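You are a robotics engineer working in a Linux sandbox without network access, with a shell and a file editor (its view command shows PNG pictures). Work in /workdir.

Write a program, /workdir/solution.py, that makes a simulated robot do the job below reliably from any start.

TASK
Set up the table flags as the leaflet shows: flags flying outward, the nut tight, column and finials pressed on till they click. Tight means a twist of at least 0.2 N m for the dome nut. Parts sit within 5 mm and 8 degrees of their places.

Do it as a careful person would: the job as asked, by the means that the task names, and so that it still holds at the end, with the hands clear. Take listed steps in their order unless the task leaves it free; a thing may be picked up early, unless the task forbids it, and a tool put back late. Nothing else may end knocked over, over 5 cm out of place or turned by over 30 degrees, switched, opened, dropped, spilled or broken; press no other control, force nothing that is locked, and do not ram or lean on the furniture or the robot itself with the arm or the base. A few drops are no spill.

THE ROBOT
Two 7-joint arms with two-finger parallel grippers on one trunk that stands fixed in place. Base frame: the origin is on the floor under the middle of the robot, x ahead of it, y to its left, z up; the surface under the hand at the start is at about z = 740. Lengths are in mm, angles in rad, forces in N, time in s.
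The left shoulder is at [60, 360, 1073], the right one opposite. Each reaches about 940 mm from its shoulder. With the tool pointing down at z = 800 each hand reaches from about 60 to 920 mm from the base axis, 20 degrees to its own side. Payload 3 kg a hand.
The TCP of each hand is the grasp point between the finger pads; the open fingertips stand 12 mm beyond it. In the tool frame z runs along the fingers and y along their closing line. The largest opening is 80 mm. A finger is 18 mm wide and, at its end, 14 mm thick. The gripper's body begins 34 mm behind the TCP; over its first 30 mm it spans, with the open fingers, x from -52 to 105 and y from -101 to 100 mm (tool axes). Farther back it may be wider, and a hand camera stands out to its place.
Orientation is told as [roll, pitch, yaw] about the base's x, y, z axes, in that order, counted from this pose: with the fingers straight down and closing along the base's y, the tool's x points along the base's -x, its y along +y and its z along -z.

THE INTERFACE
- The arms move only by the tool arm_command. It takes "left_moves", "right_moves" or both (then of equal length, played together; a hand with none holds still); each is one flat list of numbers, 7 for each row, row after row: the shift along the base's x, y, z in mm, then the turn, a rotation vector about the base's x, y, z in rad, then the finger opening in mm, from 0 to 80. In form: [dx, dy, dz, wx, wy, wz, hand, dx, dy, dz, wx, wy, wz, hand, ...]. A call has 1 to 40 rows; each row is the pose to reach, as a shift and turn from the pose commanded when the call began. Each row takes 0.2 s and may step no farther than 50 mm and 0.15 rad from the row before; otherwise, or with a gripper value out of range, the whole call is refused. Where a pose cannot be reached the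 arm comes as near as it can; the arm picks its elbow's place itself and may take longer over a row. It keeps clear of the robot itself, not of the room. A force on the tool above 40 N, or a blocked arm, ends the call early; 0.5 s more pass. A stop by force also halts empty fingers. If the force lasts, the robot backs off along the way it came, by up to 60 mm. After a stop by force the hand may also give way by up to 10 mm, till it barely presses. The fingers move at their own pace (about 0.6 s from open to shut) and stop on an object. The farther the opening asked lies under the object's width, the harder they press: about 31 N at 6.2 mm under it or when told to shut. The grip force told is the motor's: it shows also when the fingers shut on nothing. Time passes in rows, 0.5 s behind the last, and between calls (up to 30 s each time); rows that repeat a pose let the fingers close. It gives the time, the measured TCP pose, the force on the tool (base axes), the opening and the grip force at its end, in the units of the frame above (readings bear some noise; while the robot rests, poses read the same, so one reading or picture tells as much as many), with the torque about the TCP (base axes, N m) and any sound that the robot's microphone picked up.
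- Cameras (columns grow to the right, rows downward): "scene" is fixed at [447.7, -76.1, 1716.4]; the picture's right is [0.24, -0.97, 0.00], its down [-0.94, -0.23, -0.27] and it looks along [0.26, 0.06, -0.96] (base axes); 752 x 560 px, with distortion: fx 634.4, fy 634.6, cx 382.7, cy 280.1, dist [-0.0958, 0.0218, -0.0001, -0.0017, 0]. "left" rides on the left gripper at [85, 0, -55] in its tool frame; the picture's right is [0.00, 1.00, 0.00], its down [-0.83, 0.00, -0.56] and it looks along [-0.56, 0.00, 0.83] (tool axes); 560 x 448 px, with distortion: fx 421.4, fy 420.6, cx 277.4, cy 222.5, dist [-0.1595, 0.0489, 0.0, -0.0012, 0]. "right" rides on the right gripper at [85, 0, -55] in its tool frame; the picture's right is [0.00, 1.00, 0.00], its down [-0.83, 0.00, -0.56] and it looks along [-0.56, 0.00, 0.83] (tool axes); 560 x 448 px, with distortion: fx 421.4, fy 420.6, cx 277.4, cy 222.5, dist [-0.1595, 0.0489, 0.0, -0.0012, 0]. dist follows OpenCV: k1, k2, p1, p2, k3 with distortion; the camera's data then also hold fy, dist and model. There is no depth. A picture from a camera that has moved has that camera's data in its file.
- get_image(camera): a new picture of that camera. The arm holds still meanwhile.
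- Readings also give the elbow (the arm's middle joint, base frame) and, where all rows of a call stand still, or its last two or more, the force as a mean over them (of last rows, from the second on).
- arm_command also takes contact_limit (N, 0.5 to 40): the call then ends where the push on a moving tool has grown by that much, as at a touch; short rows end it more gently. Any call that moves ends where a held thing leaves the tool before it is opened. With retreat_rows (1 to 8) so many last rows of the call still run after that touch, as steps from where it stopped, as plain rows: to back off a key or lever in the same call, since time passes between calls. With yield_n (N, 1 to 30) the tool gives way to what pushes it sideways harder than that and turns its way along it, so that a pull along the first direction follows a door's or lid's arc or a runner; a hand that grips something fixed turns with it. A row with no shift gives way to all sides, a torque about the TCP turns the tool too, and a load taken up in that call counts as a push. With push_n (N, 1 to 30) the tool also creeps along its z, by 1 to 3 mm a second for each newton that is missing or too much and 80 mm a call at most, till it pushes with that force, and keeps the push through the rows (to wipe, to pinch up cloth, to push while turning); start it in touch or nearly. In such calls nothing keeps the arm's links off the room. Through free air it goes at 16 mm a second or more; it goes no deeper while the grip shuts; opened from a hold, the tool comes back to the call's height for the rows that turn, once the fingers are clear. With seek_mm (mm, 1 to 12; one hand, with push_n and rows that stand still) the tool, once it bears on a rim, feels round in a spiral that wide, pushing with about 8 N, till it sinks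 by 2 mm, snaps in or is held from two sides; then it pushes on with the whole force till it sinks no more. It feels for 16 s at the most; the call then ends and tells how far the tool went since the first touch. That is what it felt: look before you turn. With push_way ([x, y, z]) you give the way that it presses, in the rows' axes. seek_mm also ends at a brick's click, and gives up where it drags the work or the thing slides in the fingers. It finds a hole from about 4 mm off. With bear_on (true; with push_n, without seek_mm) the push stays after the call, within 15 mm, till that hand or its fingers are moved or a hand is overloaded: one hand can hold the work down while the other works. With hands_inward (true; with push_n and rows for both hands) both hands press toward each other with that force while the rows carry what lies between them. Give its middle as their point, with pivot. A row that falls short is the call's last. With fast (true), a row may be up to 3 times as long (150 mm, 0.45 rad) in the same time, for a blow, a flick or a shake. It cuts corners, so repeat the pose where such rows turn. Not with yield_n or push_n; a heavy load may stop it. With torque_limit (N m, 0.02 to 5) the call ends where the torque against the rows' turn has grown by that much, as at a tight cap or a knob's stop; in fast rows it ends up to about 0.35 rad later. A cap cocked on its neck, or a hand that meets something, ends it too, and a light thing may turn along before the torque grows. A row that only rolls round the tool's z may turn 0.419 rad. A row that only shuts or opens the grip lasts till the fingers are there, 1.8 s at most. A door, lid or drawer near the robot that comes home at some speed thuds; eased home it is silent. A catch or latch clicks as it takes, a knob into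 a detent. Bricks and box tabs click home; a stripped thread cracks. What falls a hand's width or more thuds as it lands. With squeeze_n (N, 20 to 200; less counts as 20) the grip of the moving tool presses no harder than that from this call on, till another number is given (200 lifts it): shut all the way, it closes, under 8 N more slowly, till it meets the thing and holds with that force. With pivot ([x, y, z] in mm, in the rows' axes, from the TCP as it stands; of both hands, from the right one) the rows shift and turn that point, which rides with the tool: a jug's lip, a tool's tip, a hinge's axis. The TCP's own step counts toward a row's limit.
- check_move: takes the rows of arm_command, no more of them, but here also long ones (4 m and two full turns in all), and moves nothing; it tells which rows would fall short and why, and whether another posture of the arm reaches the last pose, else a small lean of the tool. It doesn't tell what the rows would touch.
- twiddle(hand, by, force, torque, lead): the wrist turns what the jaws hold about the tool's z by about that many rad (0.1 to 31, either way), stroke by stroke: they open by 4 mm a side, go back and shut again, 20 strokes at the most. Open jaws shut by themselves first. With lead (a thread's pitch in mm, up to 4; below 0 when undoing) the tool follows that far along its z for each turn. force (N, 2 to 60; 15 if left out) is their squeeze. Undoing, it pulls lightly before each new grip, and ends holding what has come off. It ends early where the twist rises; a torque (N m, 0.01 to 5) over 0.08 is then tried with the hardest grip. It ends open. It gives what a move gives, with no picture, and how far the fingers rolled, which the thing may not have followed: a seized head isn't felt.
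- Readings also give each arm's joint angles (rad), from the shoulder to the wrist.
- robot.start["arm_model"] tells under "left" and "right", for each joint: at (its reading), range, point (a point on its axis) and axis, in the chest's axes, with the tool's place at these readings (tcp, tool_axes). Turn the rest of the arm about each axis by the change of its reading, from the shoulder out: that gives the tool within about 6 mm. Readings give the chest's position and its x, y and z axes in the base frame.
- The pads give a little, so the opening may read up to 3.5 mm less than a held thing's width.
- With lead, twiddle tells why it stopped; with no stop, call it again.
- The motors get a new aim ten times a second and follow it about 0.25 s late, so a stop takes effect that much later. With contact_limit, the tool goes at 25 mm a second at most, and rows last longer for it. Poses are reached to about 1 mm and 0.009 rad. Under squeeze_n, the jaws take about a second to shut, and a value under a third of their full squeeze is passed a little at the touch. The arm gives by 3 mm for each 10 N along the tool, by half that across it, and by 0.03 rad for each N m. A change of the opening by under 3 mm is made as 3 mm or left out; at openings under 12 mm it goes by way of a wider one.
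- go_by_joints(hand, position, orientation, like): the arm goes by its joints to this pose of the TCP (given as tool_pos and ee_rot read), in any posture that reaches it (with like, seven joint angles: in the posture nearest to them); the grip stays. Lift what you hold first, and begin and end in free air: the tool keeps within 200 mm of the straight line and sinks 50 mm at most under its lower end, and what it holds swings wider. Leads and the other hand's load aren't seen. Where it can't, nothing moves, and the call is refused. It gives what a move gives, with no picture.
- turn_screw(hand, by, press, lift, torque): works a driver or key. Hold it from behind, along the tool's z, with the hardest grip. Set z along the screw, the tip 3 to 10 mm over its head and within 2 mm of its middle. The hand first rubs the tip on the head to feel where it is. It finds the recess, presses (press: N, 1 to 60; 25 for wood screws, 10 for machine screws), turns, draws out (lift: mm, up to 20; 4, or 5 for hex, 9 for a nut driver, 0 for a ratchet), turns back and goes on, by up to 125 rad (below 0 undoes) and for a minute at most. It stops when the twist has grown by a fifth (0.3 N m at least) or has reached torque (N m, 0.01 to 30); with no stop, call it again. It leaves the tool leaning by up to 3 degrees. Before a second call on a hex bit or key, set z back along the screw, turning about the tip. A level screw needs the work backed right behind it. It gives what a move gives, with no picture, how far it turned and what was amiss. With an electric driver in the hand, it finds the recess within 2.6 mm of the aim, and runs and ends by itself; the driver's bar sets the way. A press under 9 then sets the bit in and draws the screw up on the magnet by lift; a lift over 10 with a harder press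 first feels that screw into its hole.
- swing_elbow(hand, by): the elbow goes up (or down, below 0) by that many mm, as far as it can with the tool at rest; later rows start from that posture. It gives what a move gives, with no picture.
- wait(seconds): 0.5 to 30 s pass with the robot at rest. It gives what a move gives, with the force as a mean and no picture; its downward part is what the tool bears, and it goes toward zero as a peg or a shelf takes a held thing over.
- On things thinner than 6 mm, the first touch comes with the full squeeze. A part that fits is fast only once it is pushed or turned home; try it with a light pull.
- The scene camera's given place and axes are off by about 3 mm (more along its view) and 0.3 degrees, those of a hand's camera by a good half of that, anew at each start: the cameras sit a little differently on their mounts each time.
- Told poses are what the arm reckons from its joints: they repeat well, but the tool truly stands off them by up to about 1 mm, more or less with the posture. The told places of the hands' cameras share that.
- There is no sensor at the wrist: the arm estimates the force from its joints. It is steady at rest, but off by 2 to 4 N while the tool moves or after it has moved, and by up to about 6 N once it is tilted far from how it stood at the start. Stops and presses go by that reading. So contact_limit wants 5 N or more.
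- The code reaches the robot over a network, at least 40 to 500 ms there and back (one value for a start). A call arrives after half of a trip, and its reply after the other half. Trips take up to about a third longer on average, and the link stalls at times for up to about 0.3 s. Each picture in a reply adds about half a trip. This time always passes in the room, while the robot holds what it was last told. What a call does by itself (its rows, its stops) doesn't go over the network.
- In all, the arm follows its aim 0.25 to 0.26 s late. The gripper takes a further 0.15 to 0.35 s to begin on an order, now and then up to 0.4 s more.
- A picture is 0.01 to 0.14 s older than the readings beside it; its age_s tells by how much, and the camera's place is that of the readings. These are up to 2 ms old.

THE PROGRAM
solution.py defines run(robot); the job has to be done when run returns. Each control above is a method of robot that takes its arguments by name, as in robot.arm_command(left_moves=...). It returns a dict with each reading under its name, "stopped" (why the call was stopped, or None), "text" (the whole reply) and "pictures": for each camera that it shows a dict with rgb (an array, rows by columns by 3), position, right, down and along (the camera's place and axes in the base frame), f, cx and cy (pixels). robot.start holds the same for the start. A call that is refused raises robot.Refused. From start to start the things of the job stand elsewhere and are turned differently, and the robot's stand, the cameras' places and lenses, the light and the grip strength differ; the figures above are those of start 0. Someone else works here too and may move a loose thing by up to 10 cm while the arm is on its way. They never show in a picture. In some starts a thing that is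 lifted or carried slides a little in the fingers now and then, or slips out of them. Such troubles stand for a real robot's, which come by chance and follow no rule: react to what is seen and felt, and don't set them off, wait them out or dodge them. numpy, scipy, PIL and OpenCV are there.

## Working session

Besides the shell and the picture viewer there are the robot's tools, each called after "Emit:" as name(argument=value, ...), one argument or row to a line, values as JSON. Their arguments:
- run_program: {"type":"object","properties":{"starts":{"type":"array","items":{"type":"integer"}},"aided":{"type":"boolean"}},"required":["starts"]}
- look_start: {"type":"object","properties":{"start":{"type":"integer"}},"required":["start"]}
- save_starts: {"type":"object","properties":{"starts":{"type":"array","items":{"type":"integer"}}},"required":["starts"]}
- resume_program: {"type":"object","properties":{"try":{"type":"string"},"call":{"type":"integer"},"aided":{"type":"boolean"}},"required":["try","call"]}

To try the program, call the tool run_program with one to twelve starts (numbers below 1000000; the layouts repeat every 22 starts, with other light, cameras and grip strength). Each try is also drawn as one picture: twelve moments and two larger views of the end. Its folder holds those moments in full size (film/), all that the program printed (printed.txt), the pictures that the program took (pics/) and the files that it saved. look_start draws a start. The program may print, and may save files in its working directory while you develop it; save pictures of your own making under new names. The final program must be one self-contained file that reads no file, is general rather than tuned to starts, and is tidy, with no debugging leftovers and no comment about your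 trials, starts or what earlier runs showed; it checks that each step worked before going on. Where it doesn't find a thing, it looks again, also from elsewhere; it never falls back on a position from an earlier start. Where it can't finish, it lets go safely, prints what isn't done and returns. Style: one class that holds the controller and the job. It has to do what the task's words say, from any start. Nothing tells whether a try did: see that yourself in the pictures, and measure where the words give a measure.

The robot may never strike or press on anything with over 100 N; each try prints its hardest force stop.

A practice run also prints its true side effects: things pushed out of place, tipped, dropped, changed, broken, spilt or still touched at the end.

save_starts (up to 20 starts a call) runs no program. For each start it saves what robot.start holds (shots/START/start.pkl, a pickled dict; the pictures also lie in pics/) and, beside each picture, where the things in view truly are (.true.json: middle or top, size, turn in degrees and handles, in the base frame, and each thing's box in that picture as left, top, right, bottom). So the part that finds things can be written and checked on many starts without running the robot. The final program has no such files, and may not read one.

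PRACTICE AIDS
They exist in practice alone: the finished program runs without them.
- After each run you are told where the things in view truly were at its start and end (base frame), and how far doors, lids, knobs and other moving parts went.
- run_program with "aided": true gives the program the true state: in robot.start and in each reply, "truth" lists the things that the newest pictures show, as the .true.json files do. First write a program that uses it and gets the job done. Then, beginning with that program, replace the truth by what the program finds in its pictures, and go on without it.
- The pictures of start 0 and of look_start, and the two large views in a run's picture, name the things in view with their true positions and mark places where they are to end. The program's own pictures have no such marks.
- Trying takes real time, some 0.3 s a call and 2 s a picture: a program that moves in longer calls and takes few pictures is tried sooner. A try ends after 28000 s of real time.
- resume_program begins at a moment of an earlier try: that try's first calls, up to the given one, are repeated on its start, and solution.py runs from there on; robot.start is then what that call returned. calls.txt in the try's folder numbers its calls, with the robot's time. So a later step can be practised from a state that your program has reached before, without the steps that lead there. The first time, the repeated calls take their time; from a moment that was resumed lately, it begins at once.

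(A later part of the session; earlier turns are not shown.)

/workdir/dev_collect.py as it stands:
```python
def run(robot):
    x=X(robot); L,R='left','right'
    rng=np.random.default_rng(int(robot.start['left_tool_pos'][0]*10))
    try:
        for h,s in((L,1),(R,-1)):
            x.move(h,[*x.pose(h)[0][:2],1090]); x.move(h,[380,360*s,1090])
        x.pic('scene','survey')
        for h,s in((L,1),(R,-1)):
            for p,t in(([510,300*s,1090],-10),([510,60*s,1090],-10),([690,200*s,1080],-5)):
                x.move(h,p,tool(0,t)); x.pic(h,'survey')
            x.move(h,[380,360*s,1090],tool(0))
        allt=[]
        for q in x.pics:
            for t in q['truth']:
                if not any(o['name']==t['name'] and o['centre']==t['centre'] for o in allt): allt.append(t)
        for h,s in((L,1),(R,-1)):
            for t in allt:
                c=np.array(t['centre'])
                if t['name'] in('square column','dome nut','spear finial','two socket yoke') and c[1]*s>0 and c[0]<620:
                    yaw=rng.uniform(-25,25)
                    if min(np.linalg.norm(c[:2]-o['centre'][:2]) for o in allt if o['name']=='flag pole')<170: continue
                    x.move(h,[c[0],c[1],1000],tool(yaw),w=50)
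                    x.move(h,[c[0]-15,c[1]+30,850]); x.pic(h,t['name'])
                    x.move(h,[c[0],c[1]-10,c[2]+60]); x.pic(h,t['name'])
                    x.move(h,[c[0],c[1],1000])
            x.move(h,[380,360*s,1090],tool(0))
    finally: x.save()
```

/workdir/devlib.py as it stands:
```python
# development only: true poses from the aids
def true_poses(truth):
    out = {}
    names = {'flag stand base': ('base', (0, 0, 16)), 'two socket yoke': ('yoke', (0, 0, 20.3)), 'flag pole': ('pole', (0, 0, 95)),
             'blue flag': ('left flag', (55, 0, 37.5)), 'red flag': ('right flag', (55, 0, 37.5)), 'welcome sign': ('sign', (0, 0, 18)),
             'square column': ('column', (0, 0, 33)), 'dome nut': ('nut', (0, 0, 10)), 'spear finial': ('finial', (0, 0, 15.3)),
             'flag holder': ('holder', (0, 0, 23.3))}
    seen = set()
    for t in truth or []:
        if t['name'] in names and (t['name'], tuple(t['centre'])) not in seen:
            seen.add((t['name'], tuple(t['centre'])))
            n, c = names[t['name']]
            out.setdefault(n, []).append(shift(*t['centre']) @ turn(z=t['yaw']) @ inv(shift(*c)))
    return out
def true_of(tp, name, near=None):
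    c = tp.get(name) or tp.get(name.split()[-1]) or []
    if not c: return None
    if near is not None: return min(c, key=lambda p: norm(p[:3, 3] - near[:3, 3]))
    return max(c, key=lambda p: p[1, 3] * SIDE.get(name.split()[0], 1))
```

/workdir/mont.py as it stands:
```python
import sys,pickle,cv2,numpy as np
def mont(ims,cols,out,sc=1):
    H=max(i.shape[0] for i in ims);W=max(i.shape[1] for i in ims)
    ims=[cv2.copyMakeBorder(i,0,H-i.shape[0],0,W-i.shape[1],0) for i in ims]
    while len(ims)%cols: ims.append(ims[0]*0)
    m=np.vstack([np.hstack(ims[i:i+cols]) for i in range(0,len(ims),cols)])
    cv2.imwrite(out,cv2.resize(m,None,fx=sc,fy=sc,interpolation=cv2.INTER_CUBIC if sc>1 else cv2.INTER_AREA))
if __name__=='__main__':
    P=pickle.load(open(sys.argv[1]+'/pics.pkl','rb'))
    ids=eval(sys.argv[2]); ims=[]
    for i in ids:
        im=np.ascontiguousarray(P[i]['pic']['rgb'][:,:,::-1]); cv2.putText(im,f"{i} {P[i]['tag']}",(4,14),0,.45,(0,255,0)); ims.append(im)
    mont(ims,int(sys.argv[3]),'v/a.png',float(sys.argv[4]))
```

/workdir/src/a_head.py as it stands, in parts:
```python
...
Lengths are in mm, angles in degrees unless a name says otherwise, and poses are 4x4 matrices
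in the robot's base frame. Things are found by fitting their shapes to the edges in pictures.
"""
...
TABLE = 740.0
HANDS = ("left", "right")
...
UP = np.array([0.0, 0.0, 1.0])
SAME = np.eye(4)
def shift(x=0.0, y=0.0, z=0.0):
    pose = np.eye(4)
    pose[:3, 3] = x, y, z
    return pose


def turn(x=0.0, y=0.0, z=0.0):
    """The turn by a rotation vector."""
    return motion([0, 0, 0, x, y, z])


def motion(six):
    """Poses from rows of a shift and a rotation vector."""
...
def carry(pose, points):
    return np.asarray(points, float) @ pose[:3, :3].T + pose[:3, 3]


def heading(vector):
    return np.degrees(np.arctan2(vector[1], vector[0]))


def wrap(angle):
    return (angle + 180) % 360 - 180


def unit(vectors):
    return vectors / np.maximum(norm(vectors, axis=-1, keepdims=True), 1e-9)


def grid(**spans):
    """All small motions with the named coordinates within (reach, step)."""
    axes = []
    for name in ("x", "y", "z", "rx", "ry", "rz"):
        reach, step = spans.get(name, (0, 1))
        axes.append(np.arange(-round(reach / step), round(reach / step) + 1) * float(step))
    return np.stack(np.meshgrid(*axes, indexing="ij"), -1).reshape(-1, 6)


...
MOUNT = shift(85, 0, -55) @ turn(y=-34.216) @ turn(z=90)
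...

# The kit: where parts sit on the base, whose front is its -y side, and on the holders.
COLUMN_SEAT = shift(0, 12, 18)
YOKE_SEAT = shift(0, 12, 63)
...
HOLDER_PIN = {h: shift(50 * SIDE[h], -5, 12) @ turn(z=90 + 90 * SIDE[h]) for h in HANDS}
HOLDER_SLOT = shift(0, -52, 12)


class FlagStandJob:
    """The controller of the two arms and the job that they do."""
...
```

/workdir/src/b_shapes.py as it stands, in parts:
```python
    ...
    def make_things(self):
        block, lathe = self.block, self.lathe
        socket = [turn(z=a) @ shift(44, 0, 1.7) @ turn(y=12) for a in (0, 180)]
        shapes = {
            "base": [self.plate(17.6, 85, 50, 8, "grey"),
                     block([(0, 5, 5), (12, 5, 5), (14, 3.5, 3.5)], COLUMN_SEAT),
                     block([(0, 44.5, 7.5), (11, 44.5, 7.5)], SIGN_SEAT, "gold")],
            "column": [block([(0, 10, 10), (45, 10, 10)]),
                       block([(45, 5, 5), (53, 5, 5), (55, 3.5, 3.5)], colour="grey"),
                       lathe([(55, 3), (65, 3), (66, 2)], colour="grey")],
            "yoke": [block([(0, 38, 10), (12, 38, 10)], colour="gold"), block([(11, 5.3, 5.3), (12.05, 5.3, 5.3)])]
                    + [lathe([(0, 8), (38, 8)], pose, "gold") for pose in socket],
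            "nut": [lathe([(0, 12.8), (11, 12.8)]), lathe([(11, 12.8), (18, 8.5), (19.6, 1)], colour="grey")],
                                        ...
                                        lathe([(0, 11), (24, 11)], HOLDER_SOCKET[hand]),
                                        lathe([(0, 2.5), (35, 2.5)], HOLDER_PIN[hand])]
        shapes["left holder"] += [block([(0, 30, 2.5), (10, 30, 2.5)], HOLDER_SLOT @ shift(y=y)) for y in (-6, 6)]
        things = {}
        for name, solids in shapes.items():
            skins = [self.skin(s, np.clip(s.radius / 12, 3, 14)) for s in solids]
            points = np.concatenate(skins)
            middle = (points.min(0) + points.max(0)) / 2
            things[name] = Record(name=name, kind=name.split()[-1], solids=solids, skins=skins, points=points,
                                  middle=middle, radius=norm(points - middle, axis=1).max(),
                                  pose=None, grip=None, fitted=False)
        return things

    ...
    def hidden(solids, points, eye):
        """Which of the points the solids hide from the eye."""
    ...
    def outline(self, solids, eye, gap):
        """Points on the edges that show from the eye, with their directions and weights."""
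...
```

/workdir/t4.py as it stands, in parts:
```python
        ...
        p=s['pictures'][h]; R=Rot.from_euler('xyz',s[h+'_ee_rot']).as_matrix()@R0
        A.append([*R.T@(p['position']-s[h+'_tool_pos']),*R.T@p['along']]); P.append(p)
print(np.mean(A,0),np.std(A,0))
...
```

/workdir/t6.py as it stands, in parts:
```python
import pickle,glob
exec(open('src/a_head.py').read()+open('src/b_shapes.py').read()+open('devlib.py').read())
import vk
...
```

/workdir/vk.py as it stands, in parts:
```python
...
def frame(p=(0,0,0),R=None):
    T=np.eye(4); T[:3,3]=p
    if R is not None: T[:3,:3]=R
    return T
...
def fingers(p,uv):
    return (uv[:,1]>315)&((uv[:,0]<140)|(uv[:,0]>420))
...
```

```bash
cd /workdir && cat > src/c_vision.py <<'EOF'

    # ---------------------------------------------------------------- pictures

    def photograph(self, hand):
        """A view from the hand's camera, with the pose of the tool that it was taken from."""
        picture = self.robot.get_image(camera=hand)["pictures"][hand]
        told = shift(*picture["position"])
        told[:3, :3] = Rotation.from_matrix(np.c_[picture["right"], picture["down"], picture["along"]]).as_matrix()
        tool = told @ inv(MOUNT)
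        self.offset[hand] = tool[:3, 3] - self.reading[hand + "_tool_pos"]
        self.set_tool(hand, tool)
        view = Record(hand=hand, tool=tool, pose=tool @ self.mount[hand], rgb=picture["rgb"].astype(np.float32),
                      focal=np.array([picture["f"], picture.get("fy", picture["f"])]),
                      centre=np.array([picture["cx"], picture["cy"]]), dist=picture.get("dist", np.zeros(5)),
                      width=self.reading[hand + "_width"])
        if hand in self.table_colour:
            self.develop(view)
        return view

    @staticmethod
    def project(view, points, camera=None):
        camera = view.pose if camera is None else camera
        local = (points - camera[:3, 3]) @ camera[:3, :3]
        x, y = (np.clip(local[..., i] / np.maximum(local[..., 2], 1), -3, 3) for i in (0, 1))
        k1, k2, p1, p2, k3 = view.dist
        r = x * x + y * y
        gain = 1 + r * (k1 + r * (k2 + r * k3)) + 2 * (p1 * y + p2 * x)
        return np.stack([x * gain + p2 * r, y * gain + p1 * r], -1) * view.focal + view.centre

    @staticmethod
    def lookup(image, pixels):
        """The image's values at the nearest pixels."""
        height, width = image.shape[:2]
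        pixels = (pixels + 0.5).astype(int)
        return image[pixels[..., 1].clip(0, height - 1), pixels[..., 0].clip(0, width - 1)]

    @staticmethod
    def profiles(image, pixels, normals, reach):
        """The image's slope across edges, every half pixel."""
        steps = np.arange(-reach - 1, reach + 1.1, 0.5)
        values = 0
        for aside in (-1.5, 0, 1.5):
            at = (pixels + aside * normals[:, ::-1] * [-1, 1])[:, None] + normals[:, None] * steps[:, None]
            values = values + cv2.remap(image, at.astype(np.float32), None, cv2.INTER_CUBIC,
                                        borderMode=cv2.BORDER_REPLICATE) / 3
        return steps[1:-1], values[:, 2:] - values[:, :-2]

    def calibrate(self, hand, views):
        """Finds how the camera sits from the open pads in its pictures, and its colour cast from the table."""
        spans = np.repeat(PAD_EDGES[:, 1] - PAD_EDGES[:, 0], 12, 0)
        points = np.repeat(PAD_EDGES[:, 0], 12, 0) + spans * np.tile(np.linspace(0, 1, 12), 4)[:, None]
        points, spans = np.r_[points, points * [1, -1, 1]], np.r_[spans, spans * [-1, 1, -1]]
        grey = cv2.GaussianBlur(np.mean([np.sqrt(v.rgb.mean(2) + 10) for v in views], 0), (0, 0), 0.8)
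        lens = views[0]
        ways = self.project(lens, points + 0.01 * spans, MOUNT) - self.project(lens, points, MOUNT)
        normals = unit(ways[:, ::-1] * [1, -1])
        shifts = grid(x=(6, 0.5), y=(6, 0.5), z=(6, 0.5))[:, :3]
        pixels = self.project(lens, points - shifts[:, None], MOUNT)
        contrast = self.lookup(grey, pixels + 2 * normals) - self.lookup(grey, pixels - 2 * normals)
        mount = shift(*shifts[np.tanh(contrast / 2).mean(1).argmax()]) @ MOUNT
        free = np.eye(6)[[0, 1, 2, 5]]
        for _ in range(5):
            pixels = self.project(lens, points, mount)
            steps, slopes = self.profiles(grey, pixels, normals, 3)
            peaks = np.maximum(slopes - 0.6 * slopes.max(1, keepdims=True), 0) + 1e-9
            misses = (peaks * steps).sum(1) / peaks.sum(1)
            weights = slopes.max(1).clip(0, 0.6) / np.sqrt(0.3 + np.abs(misses))
            effect = np.stack([((self.project(lens, points, mount @ m) - pixels) * normals).sum(1) * 10
                               for m in motion(0.1 * free)], 1)
            mount = mount @ motion(np.linalg.lstsq(effect * weights[:, None], misses * weights, rcond=None)[0] @ free)
        self.mount[hand] = mount
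        samples = []
        for view in views:
            view.pose = view.tool @ mount
            pixels = self.project(view, self.table_places(8))
            samples.append(self.lookup(view.rgb, pixels)[self.lookup(self.open_area(view), pixels) > 0])
        self.table_colour[hand] = np.median(np.concatenate(samples), 0)
        for view in views:
            self.develop(view)

    @staticmethod
    def table_places(step):
        return grid(x=(240, step), y=(440, step))[:, :3] + [715, 15, TABLE]

    def open_area(self, view):
        """The mask of the picture without its rim and the fingers."""
        mask = np.zeros(view.rgb.shape[:2], np.uint8)
        mask[1:-1, 1:-1] = 1
        for low, high in self.finger_boxes(view.width):
            pixels = self.project(view, carry(view.tool, list(product(*zip(low, high)))))
            cv2.fillConvexPoly(mask, cv2.convexHull(np.round(pixels).astype(np.int32)), 0)
        return cv2.erode(mask, np.ones((5, 5), np.uint8))

    def develop(self, view):
        """Adds to a view its maps of colours and of edge directions."""
        rgb = view.rgb * (100 / self.table_colour[view.hand]).astype(np.float32)
        view.open = self.open_area(view)
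        red, green, blue = cv2.split(np.log(cv2.GaussianBlur(rgb, (0, 0), 1.2) + 4))
        warm, yellow, light = red - green, green - blue, green - np.log(104)
        tint = warm + yellow
        grey = (tint > -0.55) & (tint < -0.19)
        masks = {"dark": grey & (light < 0.2), "silver": grey & (light > -0.15), "blue": tint < -0.55,
                 "red": warm > 0.42, "gold": (yellow > 0.33) & (warm < 0.35), "pale": (tint > -0.4) & (tint < -0.07),
                 "beech": (tint > 0.1) & (warm < 0.3) & (yellow < 0.33)}
        view.colours = {name: mask * view.open for name, mask in masks.items()}
        view.tones = cv2.GaussianBlur(np.sqrt(rgb + 10), (0, 0), 0.8) @ TONES
        dx, dy = (cv2.Sobel(view.tones, -1, *order, scale=0.125) for order in ((1, 0), (0, 1)))
        xx, xy, yy = (dx * dx).sum(2), (dx * dy).sum(2), (dy * dy).sum(2)
        view.edges = cv2.GaussianBlur(np.dstack([xx - yy, 2 * xy]) / (xx + yy + FAINT ** 2)[..., None], (0, 0), 0.8)
        view.edges = (view.edges[..., 0] + 1j * view.edges[..., 1]) * view.open

    # ----------------------------------------------------------- finding things

    def in_sight(self, view, points, things):
        """Which points of these things no other known thing hides."""
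        result = np.ones(len(points), bool)
        eye = view.pose[:3, 3]
        rays = unit(points - eye)
        for other in self.known(but=things):
            near = norm(np.cross(rays, carry(other.pose, other.middle) - eye), axis=1) < other.radius
            if near.any():
                back = inv(other.pose)
                result[near] &= ~self.hidden(other.solids, carry(back, points[near]), carry(back, eye))
        return result

    def edges_seen(self, thing, pose, view, gap):
        """The thing's visible edge points, about gap pixels apart, their pixels, normals there and weights."""
        eye = carry(inv(pose), view.pose[:3, 3])
        points, ways, weights = self.outline(thing.solids, eye, gap * norm(eye - thing.middle) / view.focal[0])
        ahead, points = carry(pose, points + 0.1 * ways), carry(pose, points)
        keep = self.in_sight(view, points, [thing])
        pixels = self.project(view, points[keep])
        normals = unit((self.project(view, ahead[keep]) - pixels)[:, ::-1] * [1, -1])
        return points[keep], pixels, normals, weights[keep]

    def edge_scores(self, thing, pose, views, moves=SAME[None]):
        """How well the pictures show the thing's edges after each of the small moves, from 0 to 1."""
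        total, count = 0, 3
        for view in views:
            points, _, normals, weights = self.edges_seen(thing, pose, view, np.clip(thing.radius / 12, 3, 12))
            pixels = self.project(view, points @ moves[:, :3, :3].transpose(0, 2, 1) + moves[:, None, :3, 3])
            total = total + (self.lookup(view.edges, pixels) @ (weights * (normals @ [1, -1j]) ** 2)).real
            count = count + self.lookup(view.open, pixels) @ weights
        return total / count

    def colour_scores(self, thing, pose, views, shifts=np.zeros((1, 3))):
        """Which share of the thing has its colour in the pictures after each of the shifts."""
        total, count = np.zeros(len(shifts)), 1
        for colour, marks in thing.marks:
            for view in views:
                pixels = self.project(view, carry(pose, marks) + shifts[:, None])
                total += self.lookup(view.colours[colour], pixels).sum(1)
                count = count + self.lookup(view.open, pixels).sum(1)
        return total / count

    def fit(self, things, views, frame, freedom, widths=(3, 2, 1.5, 1, 1, 1)):
        """The move that lays the things, given with their poses, on the edges in the pictures.

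        The freedom tells how far they may be off along and about the axes of the frame.
        """
        six = np.zeros(6)
        for width in widths:
            move = frame @ motion(six) @ inv(frame)
            nudges = frame @ motion(six + 0.02 * np.eye(6)) @ inv(frame) @ inv(move)
            stiffness = np.diag(1 / np.square(freedom))
            pull = -stiffness @ six
            for (thing, pose), view in product(things, views):
                seen = self.edges_seen(thing, move @ pose, view, 3)
                points, pixels, normals, weights = (a[self.lookup(view.open, seen[1]) > 0] for a in seen)
                if not len(points):
                    continue
                steps, slopes = self.profiles(view.tones, pixels, normals, int(2.5 * width + 1))
                slopes = norm(slopes, axis=2)
                before, at, after = slopes[:, :-2], slopes[:, 1:-1], slopes[:, 2:]
                peak = (at >= before) & (at > after)
                misses = steps[1:-1] + 0.25 * peak * (before - after) / np.minimum(before - 2 * at + after, -1e-6)
                trust = peak * at ** 2 / (at ** 2 + FAINT ** 2) * np.exp(-0.5 * (misses / width) ** 2)
                misses, weights = (trust * misses).sum(1) / (trust.sum(1) + 1e-9), weights * trust.max(1)
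                nudged = self.project(view, points @ nudges[:, :3, :3].transpose(0, 2, 1) + nudges[:, None, :3, 3])
                effect = ((nudged - pixels) * normals).sum(2) / 0.02
                stiffness += effect * weights @ effect.T
                pull += effect @ (weights * misses)
            six += np.linalg.solve(stiffness, pull)
        return frame @ motion(six) @ inv(frame)

    def judge(self, thing, pose, views):
        """How well edges and colours show the thing at this pose, from 0 to 1."""
        return self.edge_scores(thing, pose, views)[0] * min(1, 0.3 + 1.4 * self.colour_scores(thing, pose, views)[0])

    def search(self, thing, views, rests, places, step=3):
        """The best score and pose of a thing that rests in one of the given ways near one of the places."""
        found = []
        for rest in rests:
            colour, marks = thing.marks[0]
            anchor = carry(rest, marks.mean(0))
            pixels = [self.project(view, places + anchor * UP) for view in views]
            votes = sum(self.lookup(view.colours[colour], p) for view, p in zip(views, pixels))
            sights = sum(self.lookup(view.open, p) for view, p in zip(views, pixels))
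            likely = places[votes > 0.5 * sights]
            period = thing.period if abs(rest[2, 2]) > 0.99 else 360
            for yaw in np.arange(0, period, np.clip(120 * step / thing.radius, 3, 15)) if period else [0]:
                pose = turn(z=yaw) @ shift(*-anchor[:2]) @ rest
                shares = self.colour_scores(thing, pose, views, likely)
                found += [(share, len(found), pose, place) for share, place in zip(shares, likely) if share > 0.4]
        return found
EOF
```

```text
(no output)
```

```bash
cd /workdir && python3 - <<'EOF'
s=open('src/c_vision.py').read()
s=s[:s.index('    def edge_scores')]+'''    def facing(self, thing, pose, views):
        """The views that have the thing in their picture."""
        points = carry(pose, thing.points[::20])
        return [view for view in views if self.lookup(view.open, self.project(view, points)).any()]

    def edge_scores(self, thing, pose, views, moves=SAME[None]):
        """How well the pictures show the thing's edges after each of the small moves, from 0 to 1."""
        total, count = np.zeros(len(moves)), 3
        for view in self.facing(thing, pose, views):
            points, _, normals, weights = self.edges_seen(thing, pose, view, np.clip(thing.radius / 12, 3, 12))
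            pixels = self.project(view, carry(moves, points))
            total += (self.lookup(view.edges, pixels) @ (weights * (normals @ [1, -1j]) ** 2)).real
            count = count + self.lookup(view.open, pixels) @ weights
        return total / count

    def colour_shares(self, marks, pose, views, shifts=np.zeros((1, 3))):
        """Which share of the marks has its colour in the pictures after each of the shifts."""
        total, count = np.zeros(len(shifts)), 1e-6
        for (colour, points), view in product(marks, views):
            pixels = self.project(view, carry(pose, points) + shifts[:, None])
            total += self.lookup(view.colours[colour], pixels).sum(1)
            count = count + self.lookup(view.open, pixels).sum(1)
        return total / count

    def judge(self, thing, pose, views):
        """How well edges and colours together show the thing at this pose, from 0 to 1."""
        share = self.colour_shares(thing.marks, pose, views)[0]
        return self.edge_scores(thing, pose, views)[0] * min(1, 0.3 + 1.4 * share)

    def fit(self, things, views, frame, freedom, widths=(3, 2, 1.5, 1, 1, 1)):
        """The move that lays the things, given with their poses, on the edges in the pictures.

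        The freedom tells how far they may be off along and about the axes of the frame.
        """
        six = np.zeros(6)
        pairs = [(thing, pose, view) for thing, pose in things for view in self.facing(thing, pose, views)]
        for width in widths:
            move = frame @ motion(six) @ inv(frame)
            nudges = frame @ motion(six + 0.02 * np.eye(6)) @ inv(frame) @ inv(move)
            stiffness = np.diag(1 / np.square(freedom))
            pull = -stiffness @ six
            for thing, pose, view in pairs:
                seen = self.edges_seen(thing, move @ pose, view, 3)
                points, pixels, normals, weights = (a[self.lookup(view.open, seen[1]) > 0] for a in seen)
                if not len(points):
                    continue
                steps, slopes = self.profiles(view.tones, pixels, normals, int(2.5 * width + 1))
                slopes = norm(slopes, axis=2)
                before, at, after = slopes[:, :-2], slopes[:, 1:-1], slopes[:, 2:]
                peak = (at >= before) & (at > after)
                misses = steps[1:-1] + 0.25 * peak * (before - after) / np.minimum(before - 2 * at + after, -1e-6)
                trust = peak * at ** 2 / (at ** 2 + FAINT ** 2) * np.exp(-0.5 * (misses / width) ** 2)
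                misses, weights = (trust * misses).sum(1) / (trust.sum(1) + 1e-9), weights * trust.max(1)
                effect = ((self.project(view, carry(nudges, points)) - pixels) * normals).sum(2) / 0.02
                stiffness += effect * weights @ effect.T
                pull += effect @ (weights * misses)
            six += np.linalg.solve(stiffness, pull)
        return frame @ motion(six) @ inv(frame)

    def best_nearby(self, thing, pose, views, frame, sixes):
        """The best edge score and pose among small motions along and about the axes of the frame."""
        moves = frame @ motion(sixes) @ inv(frame)
        scores = self.edge_scores(thing, pose, views, moves)
        return scores.max(), moves[scores.argmax()] @ pose

    def likely_poses(self, thing, views, rest, step):
        """Rows of score, x, y, z and yaw where the thing, resting so, has its colour and its surroundings don't."""
        colour, marks = thing.marks[0]
        extent = carry(rest, thing.points)
        low, high = extent.min(0) * [1, 1, 0] - [8, 8, 0], extent.max(0) * [1, 1, 0] + [8, 8, 0]
        ring = [low + (high - low) * [i / 3, j / 3, 0] for i, j in product(range(4), repeat=2) if i * j % 3 == 0]
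        places = self.table_places(step)
        places = places[self.colour_shares([(colour, [marks.mean(0)])], rest, views, places) > 0.45]
        for other in self.known(but=[thing]):
            if other.pose[2, 3] < TABLE + 5:
                places = places[self.box_gaps(carry(inv(other.pose), places + 5 * UP), other.boxes) > 3]
        period = thing.period if abs(rest[2, 2]) > 0.99 else 360
        rows = []
        for yaw in np.arange(0, period, np.degrees(step / norm(extent[:, :2], axis=1).max())):
            scores = (self.colour_shares(thing.marks, turn(z=yaw) @ rest, views, places)
                      - 0.5 * self.colour_shares([(colour, ring)], turn(z=yaw), views, places))
            rows.append(np.c_[scores, places, np.full(len(places), yaw)])
        return np.concatenate(rows)

    def search(self, thing, views, rests=(SAME,)):
        """The best score and pose of a thing that rests anywhere on the table in one of the given ways."""
        step = np.clip(thing.radius / 12, 3, 16)
        found = []
        for rest in rests:
            rest = shift(*-carry(rest, thing.marks[0][1].mean(0))[:2]) @ rest
            swing = np.degrees(step / norm(carry(rest, thing.points)[:, :2], axis=1).max())
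            near = grid(x=(1.6 * step, 0.4 * step), y=(1.6 * step, 0.4 * step), rz=(1.2 * swing, 0.4 * swing))
            rows = self.likely_poses(thing, views, rest, step)
            for _ in range(16):
                if not len(rows):
                    break
                _, *place, yaw = rows[rows[:, 0].argmax()]
                found.append(self.best_nearby(thing, shift(*place) @ turn(z=yaw) @ rest, views, shift(*place), near))
                rows = rows[(norm(rows[:, 1:4] - place, axis=1) > 2.1 * step)
                            | (np.abs(wrap(rows[:, 4] - yaw)) > 1.5 * swing)]
        poses = [self.fit([(thing, pose)], views, shift(*pose[:3, 3]), ON_TABLE) @ pose
                 for _, pose in sorted(found, key=first, reverse=True)[:3]]
        return max(((self.judge(thing, pose, views), pose) for pose in poses), key=first, default=(0, None))

    def known(self, but=()):
        return [t for t in self.things.values() if t.pose is not None and all(t is not b for b in but)]

    @staticmethod
    def finger_boxes(width):
        half = width / 2
        boxes = np.array([[[-9.5, half, -7], [9.5, half + 14, 12]], [[-10, half + 2, -34], [10, half + 27, -7]]])
        return np.r_[boxes, np.sort(boxes * [1, -1, 1], axis=1)]

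    @staticmethod
    def box_gaps(points, boxes):
        """How far each point is from the nearest of the boxes; below 0 inside."""
        out = np.maximum(boxes[:, None, 0] - points, points - boxes[:, None, 1])
        return (norm(np.maximum(out, 0), axis=2) + np.minimum(out.max(2), 0)).min(0)

    def set_tool(self, hand, tool):
        pass
'''
s=s.replace("grid(x=(240, step), y=(440, step))[:, :3] + [715, 15, TABLE]","grid(x=(310, step), y=(440, step))[:, :3] + [780, 15, TABLE]")
open('src/c_vision.py','w').write(s)
s=open('src/a_head.py').read()
s=s.replace('''    return np.asarray(points, float) @ pose[:3, :3].T + pose[:3, 3]
''','''    """The points as moved by a pose, or by each of a stack of poses."""
    if pose.ndim == 3:
        return points @ pose[:, :3, :3].transpose(0, 2, 1) + pose[:, None, :3, 3]
    return np.asarray(points, float) @ pose[:3, :3].T + pose[:3, 3]


def first(items):
    return items[0]
''')
s=s.replace('''
# The kit:''','''
# Pictures: the mix of channels in which edges are sought, the slope of a faint edge, and how a loose thing may move.
TONES = np.array([[0.33, 0.34, 0.33], [0.9, 0, -0.9], [0.5, -1, 0.5]], np.float32).T
FAINT = 0.3
ON_TABLE = (20, 20, 0.7, 0.1, 0.1, 20)

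# The kit:''')
open('src/a_head.py','w').write(s)
s=open('src/b_shapes.py').read()
s=s.replace('8, "grey")','8, "dark")').replace('"grey"','"silver"')
s=s.replace('''            things[name] = Record(name=name, kind=name.split()[-1], solids=solids, skins=skins, points=points,
                                  middle=middle, radius=norm(points - middle, axis=1).max(),
                                  pose=None, grip=None, fitted=False)''','''            boxes = np.array([(s.corners.min(0), s.corners.max(0)) for s in solids])
            marks = [(s.colour, s.middle + (0.85 if s.radius > 50 else 0.6) * (spread(skin, 4 + s.radius // 8) - s.middle))
                     for s, skin in zip(solids, skins) if s.colour]
            kind = name.split()[-1]
            things[name] = Record(name=name, kind=kind, solids=solids, boxes=boxes, points=points, marks=marks,
                                  middle=middle, radius=norm(points - middle, axis=1).max(), period=PERIOD.get(kind, 360),
                                  pose=None, grip=None, fitted=False)''')
open('src/b_shapes.py','w').write(s)
s=open('src/a_head.py').read()
s=s.replace('''def grid(''','''def spread(points, count):
    """So many of the points, far apart."""
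    chosen, gaps = [], norm(points - points.mean(0), axis=1)
    for _ in range(int(count)):
        chosen.append(points[gaps.argmax()])
        gaps = np.minimum(gaps, norm(points - chosen[-1], axis=1))
    return np.array(chosen)


def grid(''')
s=s.replace('HOLDER_SLOT = shift(0, -52, 12)\n','HOLDER_SLOT = shift(0, -52, 12)\nPERIOD = {"column": 90, "yoke": 180, "sign": 180, "leaflet": 180, "nut": 1, "finial": 1, "pole": 1}\n')
open('src/a_head.py','w').write(s)
EOF
cat > off.py <<'EOF'
import pickle,glob,time,sys
exec(''.join(open(f).read() for f in sorted(glob.glob('src/*.py')))+open('devlib.py').read())
from mont import mont
np.set_printoptions(precision=2,suppress=True,linewidth=200)
class Fake:
    start={}
    def get_image(s,camera): return {'pictures':{camera:s.p}}
def load(job,q):
    job.robot.p=q['pic']; job.reading=q['state']; return job.photograph(q['cam'])
def overlay(job,view,items,size=400,crop=True,gain=1.5):
    uv=np.concatenate([job.edges_seen(t,p,view,2.5)[1] for t,p in items]); uv=uv[job.lookup(view.open,uv)>0]
    h,w=view.rgb.shape[:2]
    x0,y0,x1,y1=(*np.maximum(uv.min(0)-12,0).astype(int),*np.minimum(uv.max(0)+12,[w,h]).astype(int)) if crop and len(uv) else (0,0,w,h)
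    sc=size/max(x1-x0,y1-y0)
    rgb=view.rgb*gain*100/job.table_colour[view.hand].mean(); rgb=rgb*(1-(view.open[...,None]==0)*np.array([0,.3,0]))
    im=cv2.resize(np.clip(rgb[y0:y1,x0:x1,::-1],0,255).astype(np.uint8),None,fx=sc,fy=sc,interpolation=cv2.INTER_CUBIC)
    for u in (uv-[x0,y0]+.5)*sc-.5: cv2.circle(im,tuple(np.round(u).astype(int).tolist()),int(sc>2),(0,255,0),-1)
    return np.ascontiguousarray(im[::-1,::-1])
EOF
cat > t7.py <<'EOF'
from off import *
for d in sorted(glob.glob('runs/013*')):
    job=FlagStandJob(Fake())
    P=pickle.load(open(d+'/pics.pkl','rb'))[:7]
    tp=true_poses(sum([p['truth'] for p in P],[]))
    V=[load(job,q) for q in P[1:]]
    for h in HANDS: job.calibrate(h,[v for v in V if v.hand==h]); print(d,h,(job.mount[h]-MOUNT)[:3,3],job.table_colour[h])
    for n in ('leaflet','base','left holder','right holder','yoke','nut','column','left finial','right finial'):
        t=job.things[n]; t0=time.time(); s,t.pose=job.search(t,V)
        if t.pose is None: print(n,'none'); continue
        T=true_of(tp,n,t.pose)
        if T is None: T=SAME
        print('  ',n.ljust(14),round(s,2),(t.pose-T)[:3,3],round(wrap(heading(t.pose[:,0])-heading(T[:,0])),1),round(time.time()-t0,1))
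    mont([overlay(job,v,[(t,t.pose) for t in job.known()],560,False) for v in V],3,'v/'+d[-2:]+'.png')
EOF
python3 t7.py
```

```text
runs/013_start22 left [-0.29 -0.91  1.57] [108.  92.  77.]
runs/013_start22 right [ 3.2  -0.08 -2.17] [107.  92.  77.]
   leaflet        0.33 [1087.29   47.04  741.9 ] 3.9 2.2
   base           0.69 [ 0.11 -0.28 -1.62] -0.4 3.1
   left holder    0.59 [-0.36  0.26 -1.08] 0.2 1.9
   right holder   0.62 [-0.06 -0.87 -0.93] 0.4 0.9
   yoke           0.77 [-0.32 -0.88 -0.93] -179.9 0.7
   nut            0.41 [-1.94  0.05 -0.71] -18.3 0.3
   column         -0.02 [325.09  -9.12  -0.25] -148.6 1.6
   left finial    0.62 [-0.58 -0.59 -0.54] -169.3 0.4
   right finial   0.58 [-1.53  0.12 -0.99] 107.7 0.5
runs/013_start25 left [-0.86  0.01  0.52] [108.  93.  82.]
runs/013_start25 right [ 0.74 -0.44  0.12] [86. 75. 67.]
   leaflet        0.78 [1066.61  225.85  741.44] 87.6 2.1
   base           0.7 [-0.95 -0.41 -0.94] 0.2 5.2
   left holder    0.46 [-1.4   0.32 -0.64] 179.8 1.8
   right holder   0.56 [-0.62  0.77 -1.  ] -0.6 0.9
   yoke           0.68 [-1.25 -0.19 -0.3 ] 179.9 0.7
   nut            0.44 [-1.91  0.31 -1.14] -104.6 0.5
   column         -0.04 [ 307.74 -123.04   -0.74] 102.9 1.2
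   left finial    0.59 [-1.25 -0.45 -0.4 ] 169.2 0.4
   right finial   0.57 [-1.44  0.49 -0.37] 61.1 0.5
runs/013_start27 left [ 0.76  1.16 -2.38] [90. 83. 72.]
runs/013_start27 right [-0.44  0.13 -1.16] [106.  94.  79.]
   leaflet        0.66 [1047.87  -53.93  741.95] 97.0 1.9
   base           0.65 [ 0.62 -0.68 -0.79] 0.3 2.5
   left holder    0.42 [ 0.91 -1.7  -0.87] 179.8 1.6
   right holder   0.56 [ 0.57 -0.2  -1.22] -0.3 1.3
   yoke           0.78 [ 0.51 -0.57 -0.67] 0.3 0.9
   nut            0.44 [ 452.99 -133.81    0.  ] -96.2 0.5
   column         0.19 [ 1.08 -1.49 -1.69] -89.9 1.2
   left finial    0.58 [ 0.99 -0.77 -0.81] 5.1 0.5
   right finial   0.46 [ 0.33 -0.55 -0.92] -69.7 0.6
runs/013_start29 left [-0.89 -0.74 -1.24] [122. 110.  97.]
runs/013_start29 right [ 0.06 -2.01 -1.34] [119. 109.  96.]
   leaflet        0.38 [1111.41   13.03  741.36] 176.2 2.1
   base           0.69 [-0.52 -0.45 -0.54] 0.5 2.3
   left holder    0.39 [ 0.73 -1.17 -1.11] -0.4 1.6
   right holder   0.52 [-0.35 -0.39 -1.06] 0.4 1.2
   yoke           0.74 [-0.62 -1.11  0.2 ] 179.8 1.1
   nut            0.41 [ 0.15 -1.19 -0.63] -101.6 0.5
   column         -0.04 [ 218.68 -280.53    0.54] 32.9 1.9
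   left finial    0.6 [-0.05 -0.37 -0.42] 145.1 0.4
   right finial   0.55 [-0.42 -1.31 -0.5 ] 5.1 0.2
runs/013_start33 left [ 0.67 -0.17  0.92] [120. 105.  93.]
runs/013_start33 right [0.8  2.1  0.74] [98. 80. 67.]
   leaflet        0.38 [1102.81 -166.98  740.83] 168.5 2.2
   base           0.7 [-2.39 -0.14 -0.8 ] -0.1 2.6
   left holder    0.49 [-2.24 -0.37 -1.14] 179.9 1.5
   right holder   0.52 [-1.55 -0.22 -0.91] -0.1 1.1
   yoke           0.77 [-2.24  0.37 -0.79] 0.6 0.5
   nut            0.41 [-2.19  0.39 -1.21] 97.6 0.4
   column         -0.02 [ 340.19 -202.7    -0.56] 56.8 1.2
   left finial    0.52 [-2.72  0.27 -0.45] -167.6 0.4
   right finial   0.46 [-2.64  0.53 -0.56] -117.8 0.5
runs/013_start36 left [ 0.97 -0.47 -0.21] [89. 81. 74.]
runs/013_start36 right [-0.91  1.17  0.48] [73. 66. 60.]
   leaflet        0.78 [1047.3   -28.3   743.52] 82.7 1.2
   base           0.68 [-1.59 -1.45 -0.51] -0.2 1.9
   left holder    0.57 [-0.5  -0.54 -0.43] -0.4 1.2
   right holder   0.57 [-1.19 -1.31 -0.93] -0.5 0.8
   yoke           0.77 [-0.63 -0.62  0.33] 180.0 1.0
   nut            0.47 [-2.03 -0.89 -0.65] 98.6 0.5
   column         0.24 [-1.58 -1.54 -0.56] -179.7 0.9
   left finial    0.55 [-1.24 -0.39 -0.49] 95.7 0.6
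   right finial   0.49 [-1.32 -1.56 -0.58] 11.4 0.5
```

View /workdir/v/27.png

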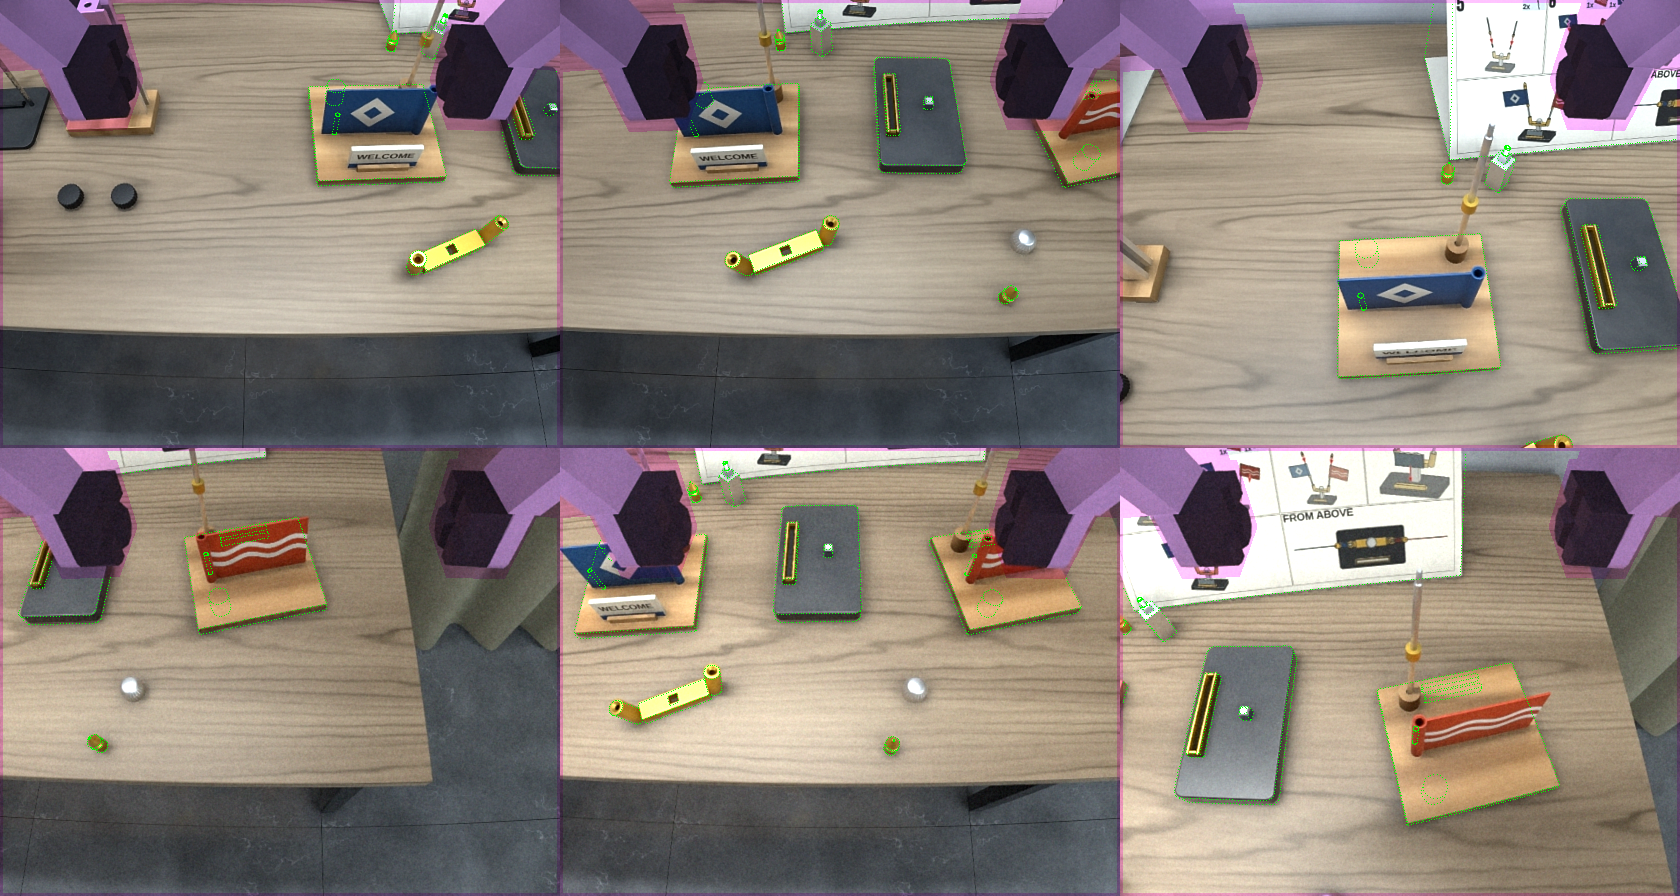

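```bash
cd /workdir && cat > t8.py <<'EOF'
from off import *
for d in sorted(glob.glob('runs/013*')):
    P=pickle.load(open(d+'/pics.pkl','rb'))[:7]
    print({(t['name'],tuple(t['centre']),t['yaw'],t['tilt'],tuple(t['size'])) for p in P for t in p['truth'] if 'centre' in t and t['centre'][0]>920})
P=pickle.load(open('runs/004_start0/pics.pkl','rb')); print([(i,p['tag']) for i,p in enumerate(P)])
EOF
python3 t8.py; python3 mont.py runs/004_start0 "range(16)" 4 0.7
```

```text
{('leaflet', (981.0, -75.0, 873.0), -86.0, 0, (420.0, 193.0, 265.0))}
{('leaflet', (1064.0, 226.0, 873.0), -92.0, 0, (420.0, 193.0, 265.0))}
set()
{('leaflet', (1004.0, 135.0, 873.0), -94.0, 0, (420.0, 193.0, 265.0))}
{('leaflet', (1014.0, -32.0, 873.0), -101.0, 0, (420.0, 193.0, 265.0))}
set()
[(0, 'column'), (1, 'column'), (2, 'nutfin'), (3, 'holder'), (4, 'pole'), (5, 'leaflet'), (6, 'leaflet'), (7, 'leaflet'), (8, 'base'), (9, 'base'), (10, 'yoke'), (11, 'yoke'), (12, 'holder'), (13, 'holder'), (14, '')]Traceback (most recent call last):
  File "/workdir/mont.py", line 12, in <module>
    im=np.ascontiguousarray(P[i]['pic']['rgb'][:,:,::-1]); cv2.putText(im,f"{i} {P[i]['tag']}",(4,14),0,.45,(0,255,0)); ims.append(im)
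                            ~^^^
IndexError: list index out of range
```

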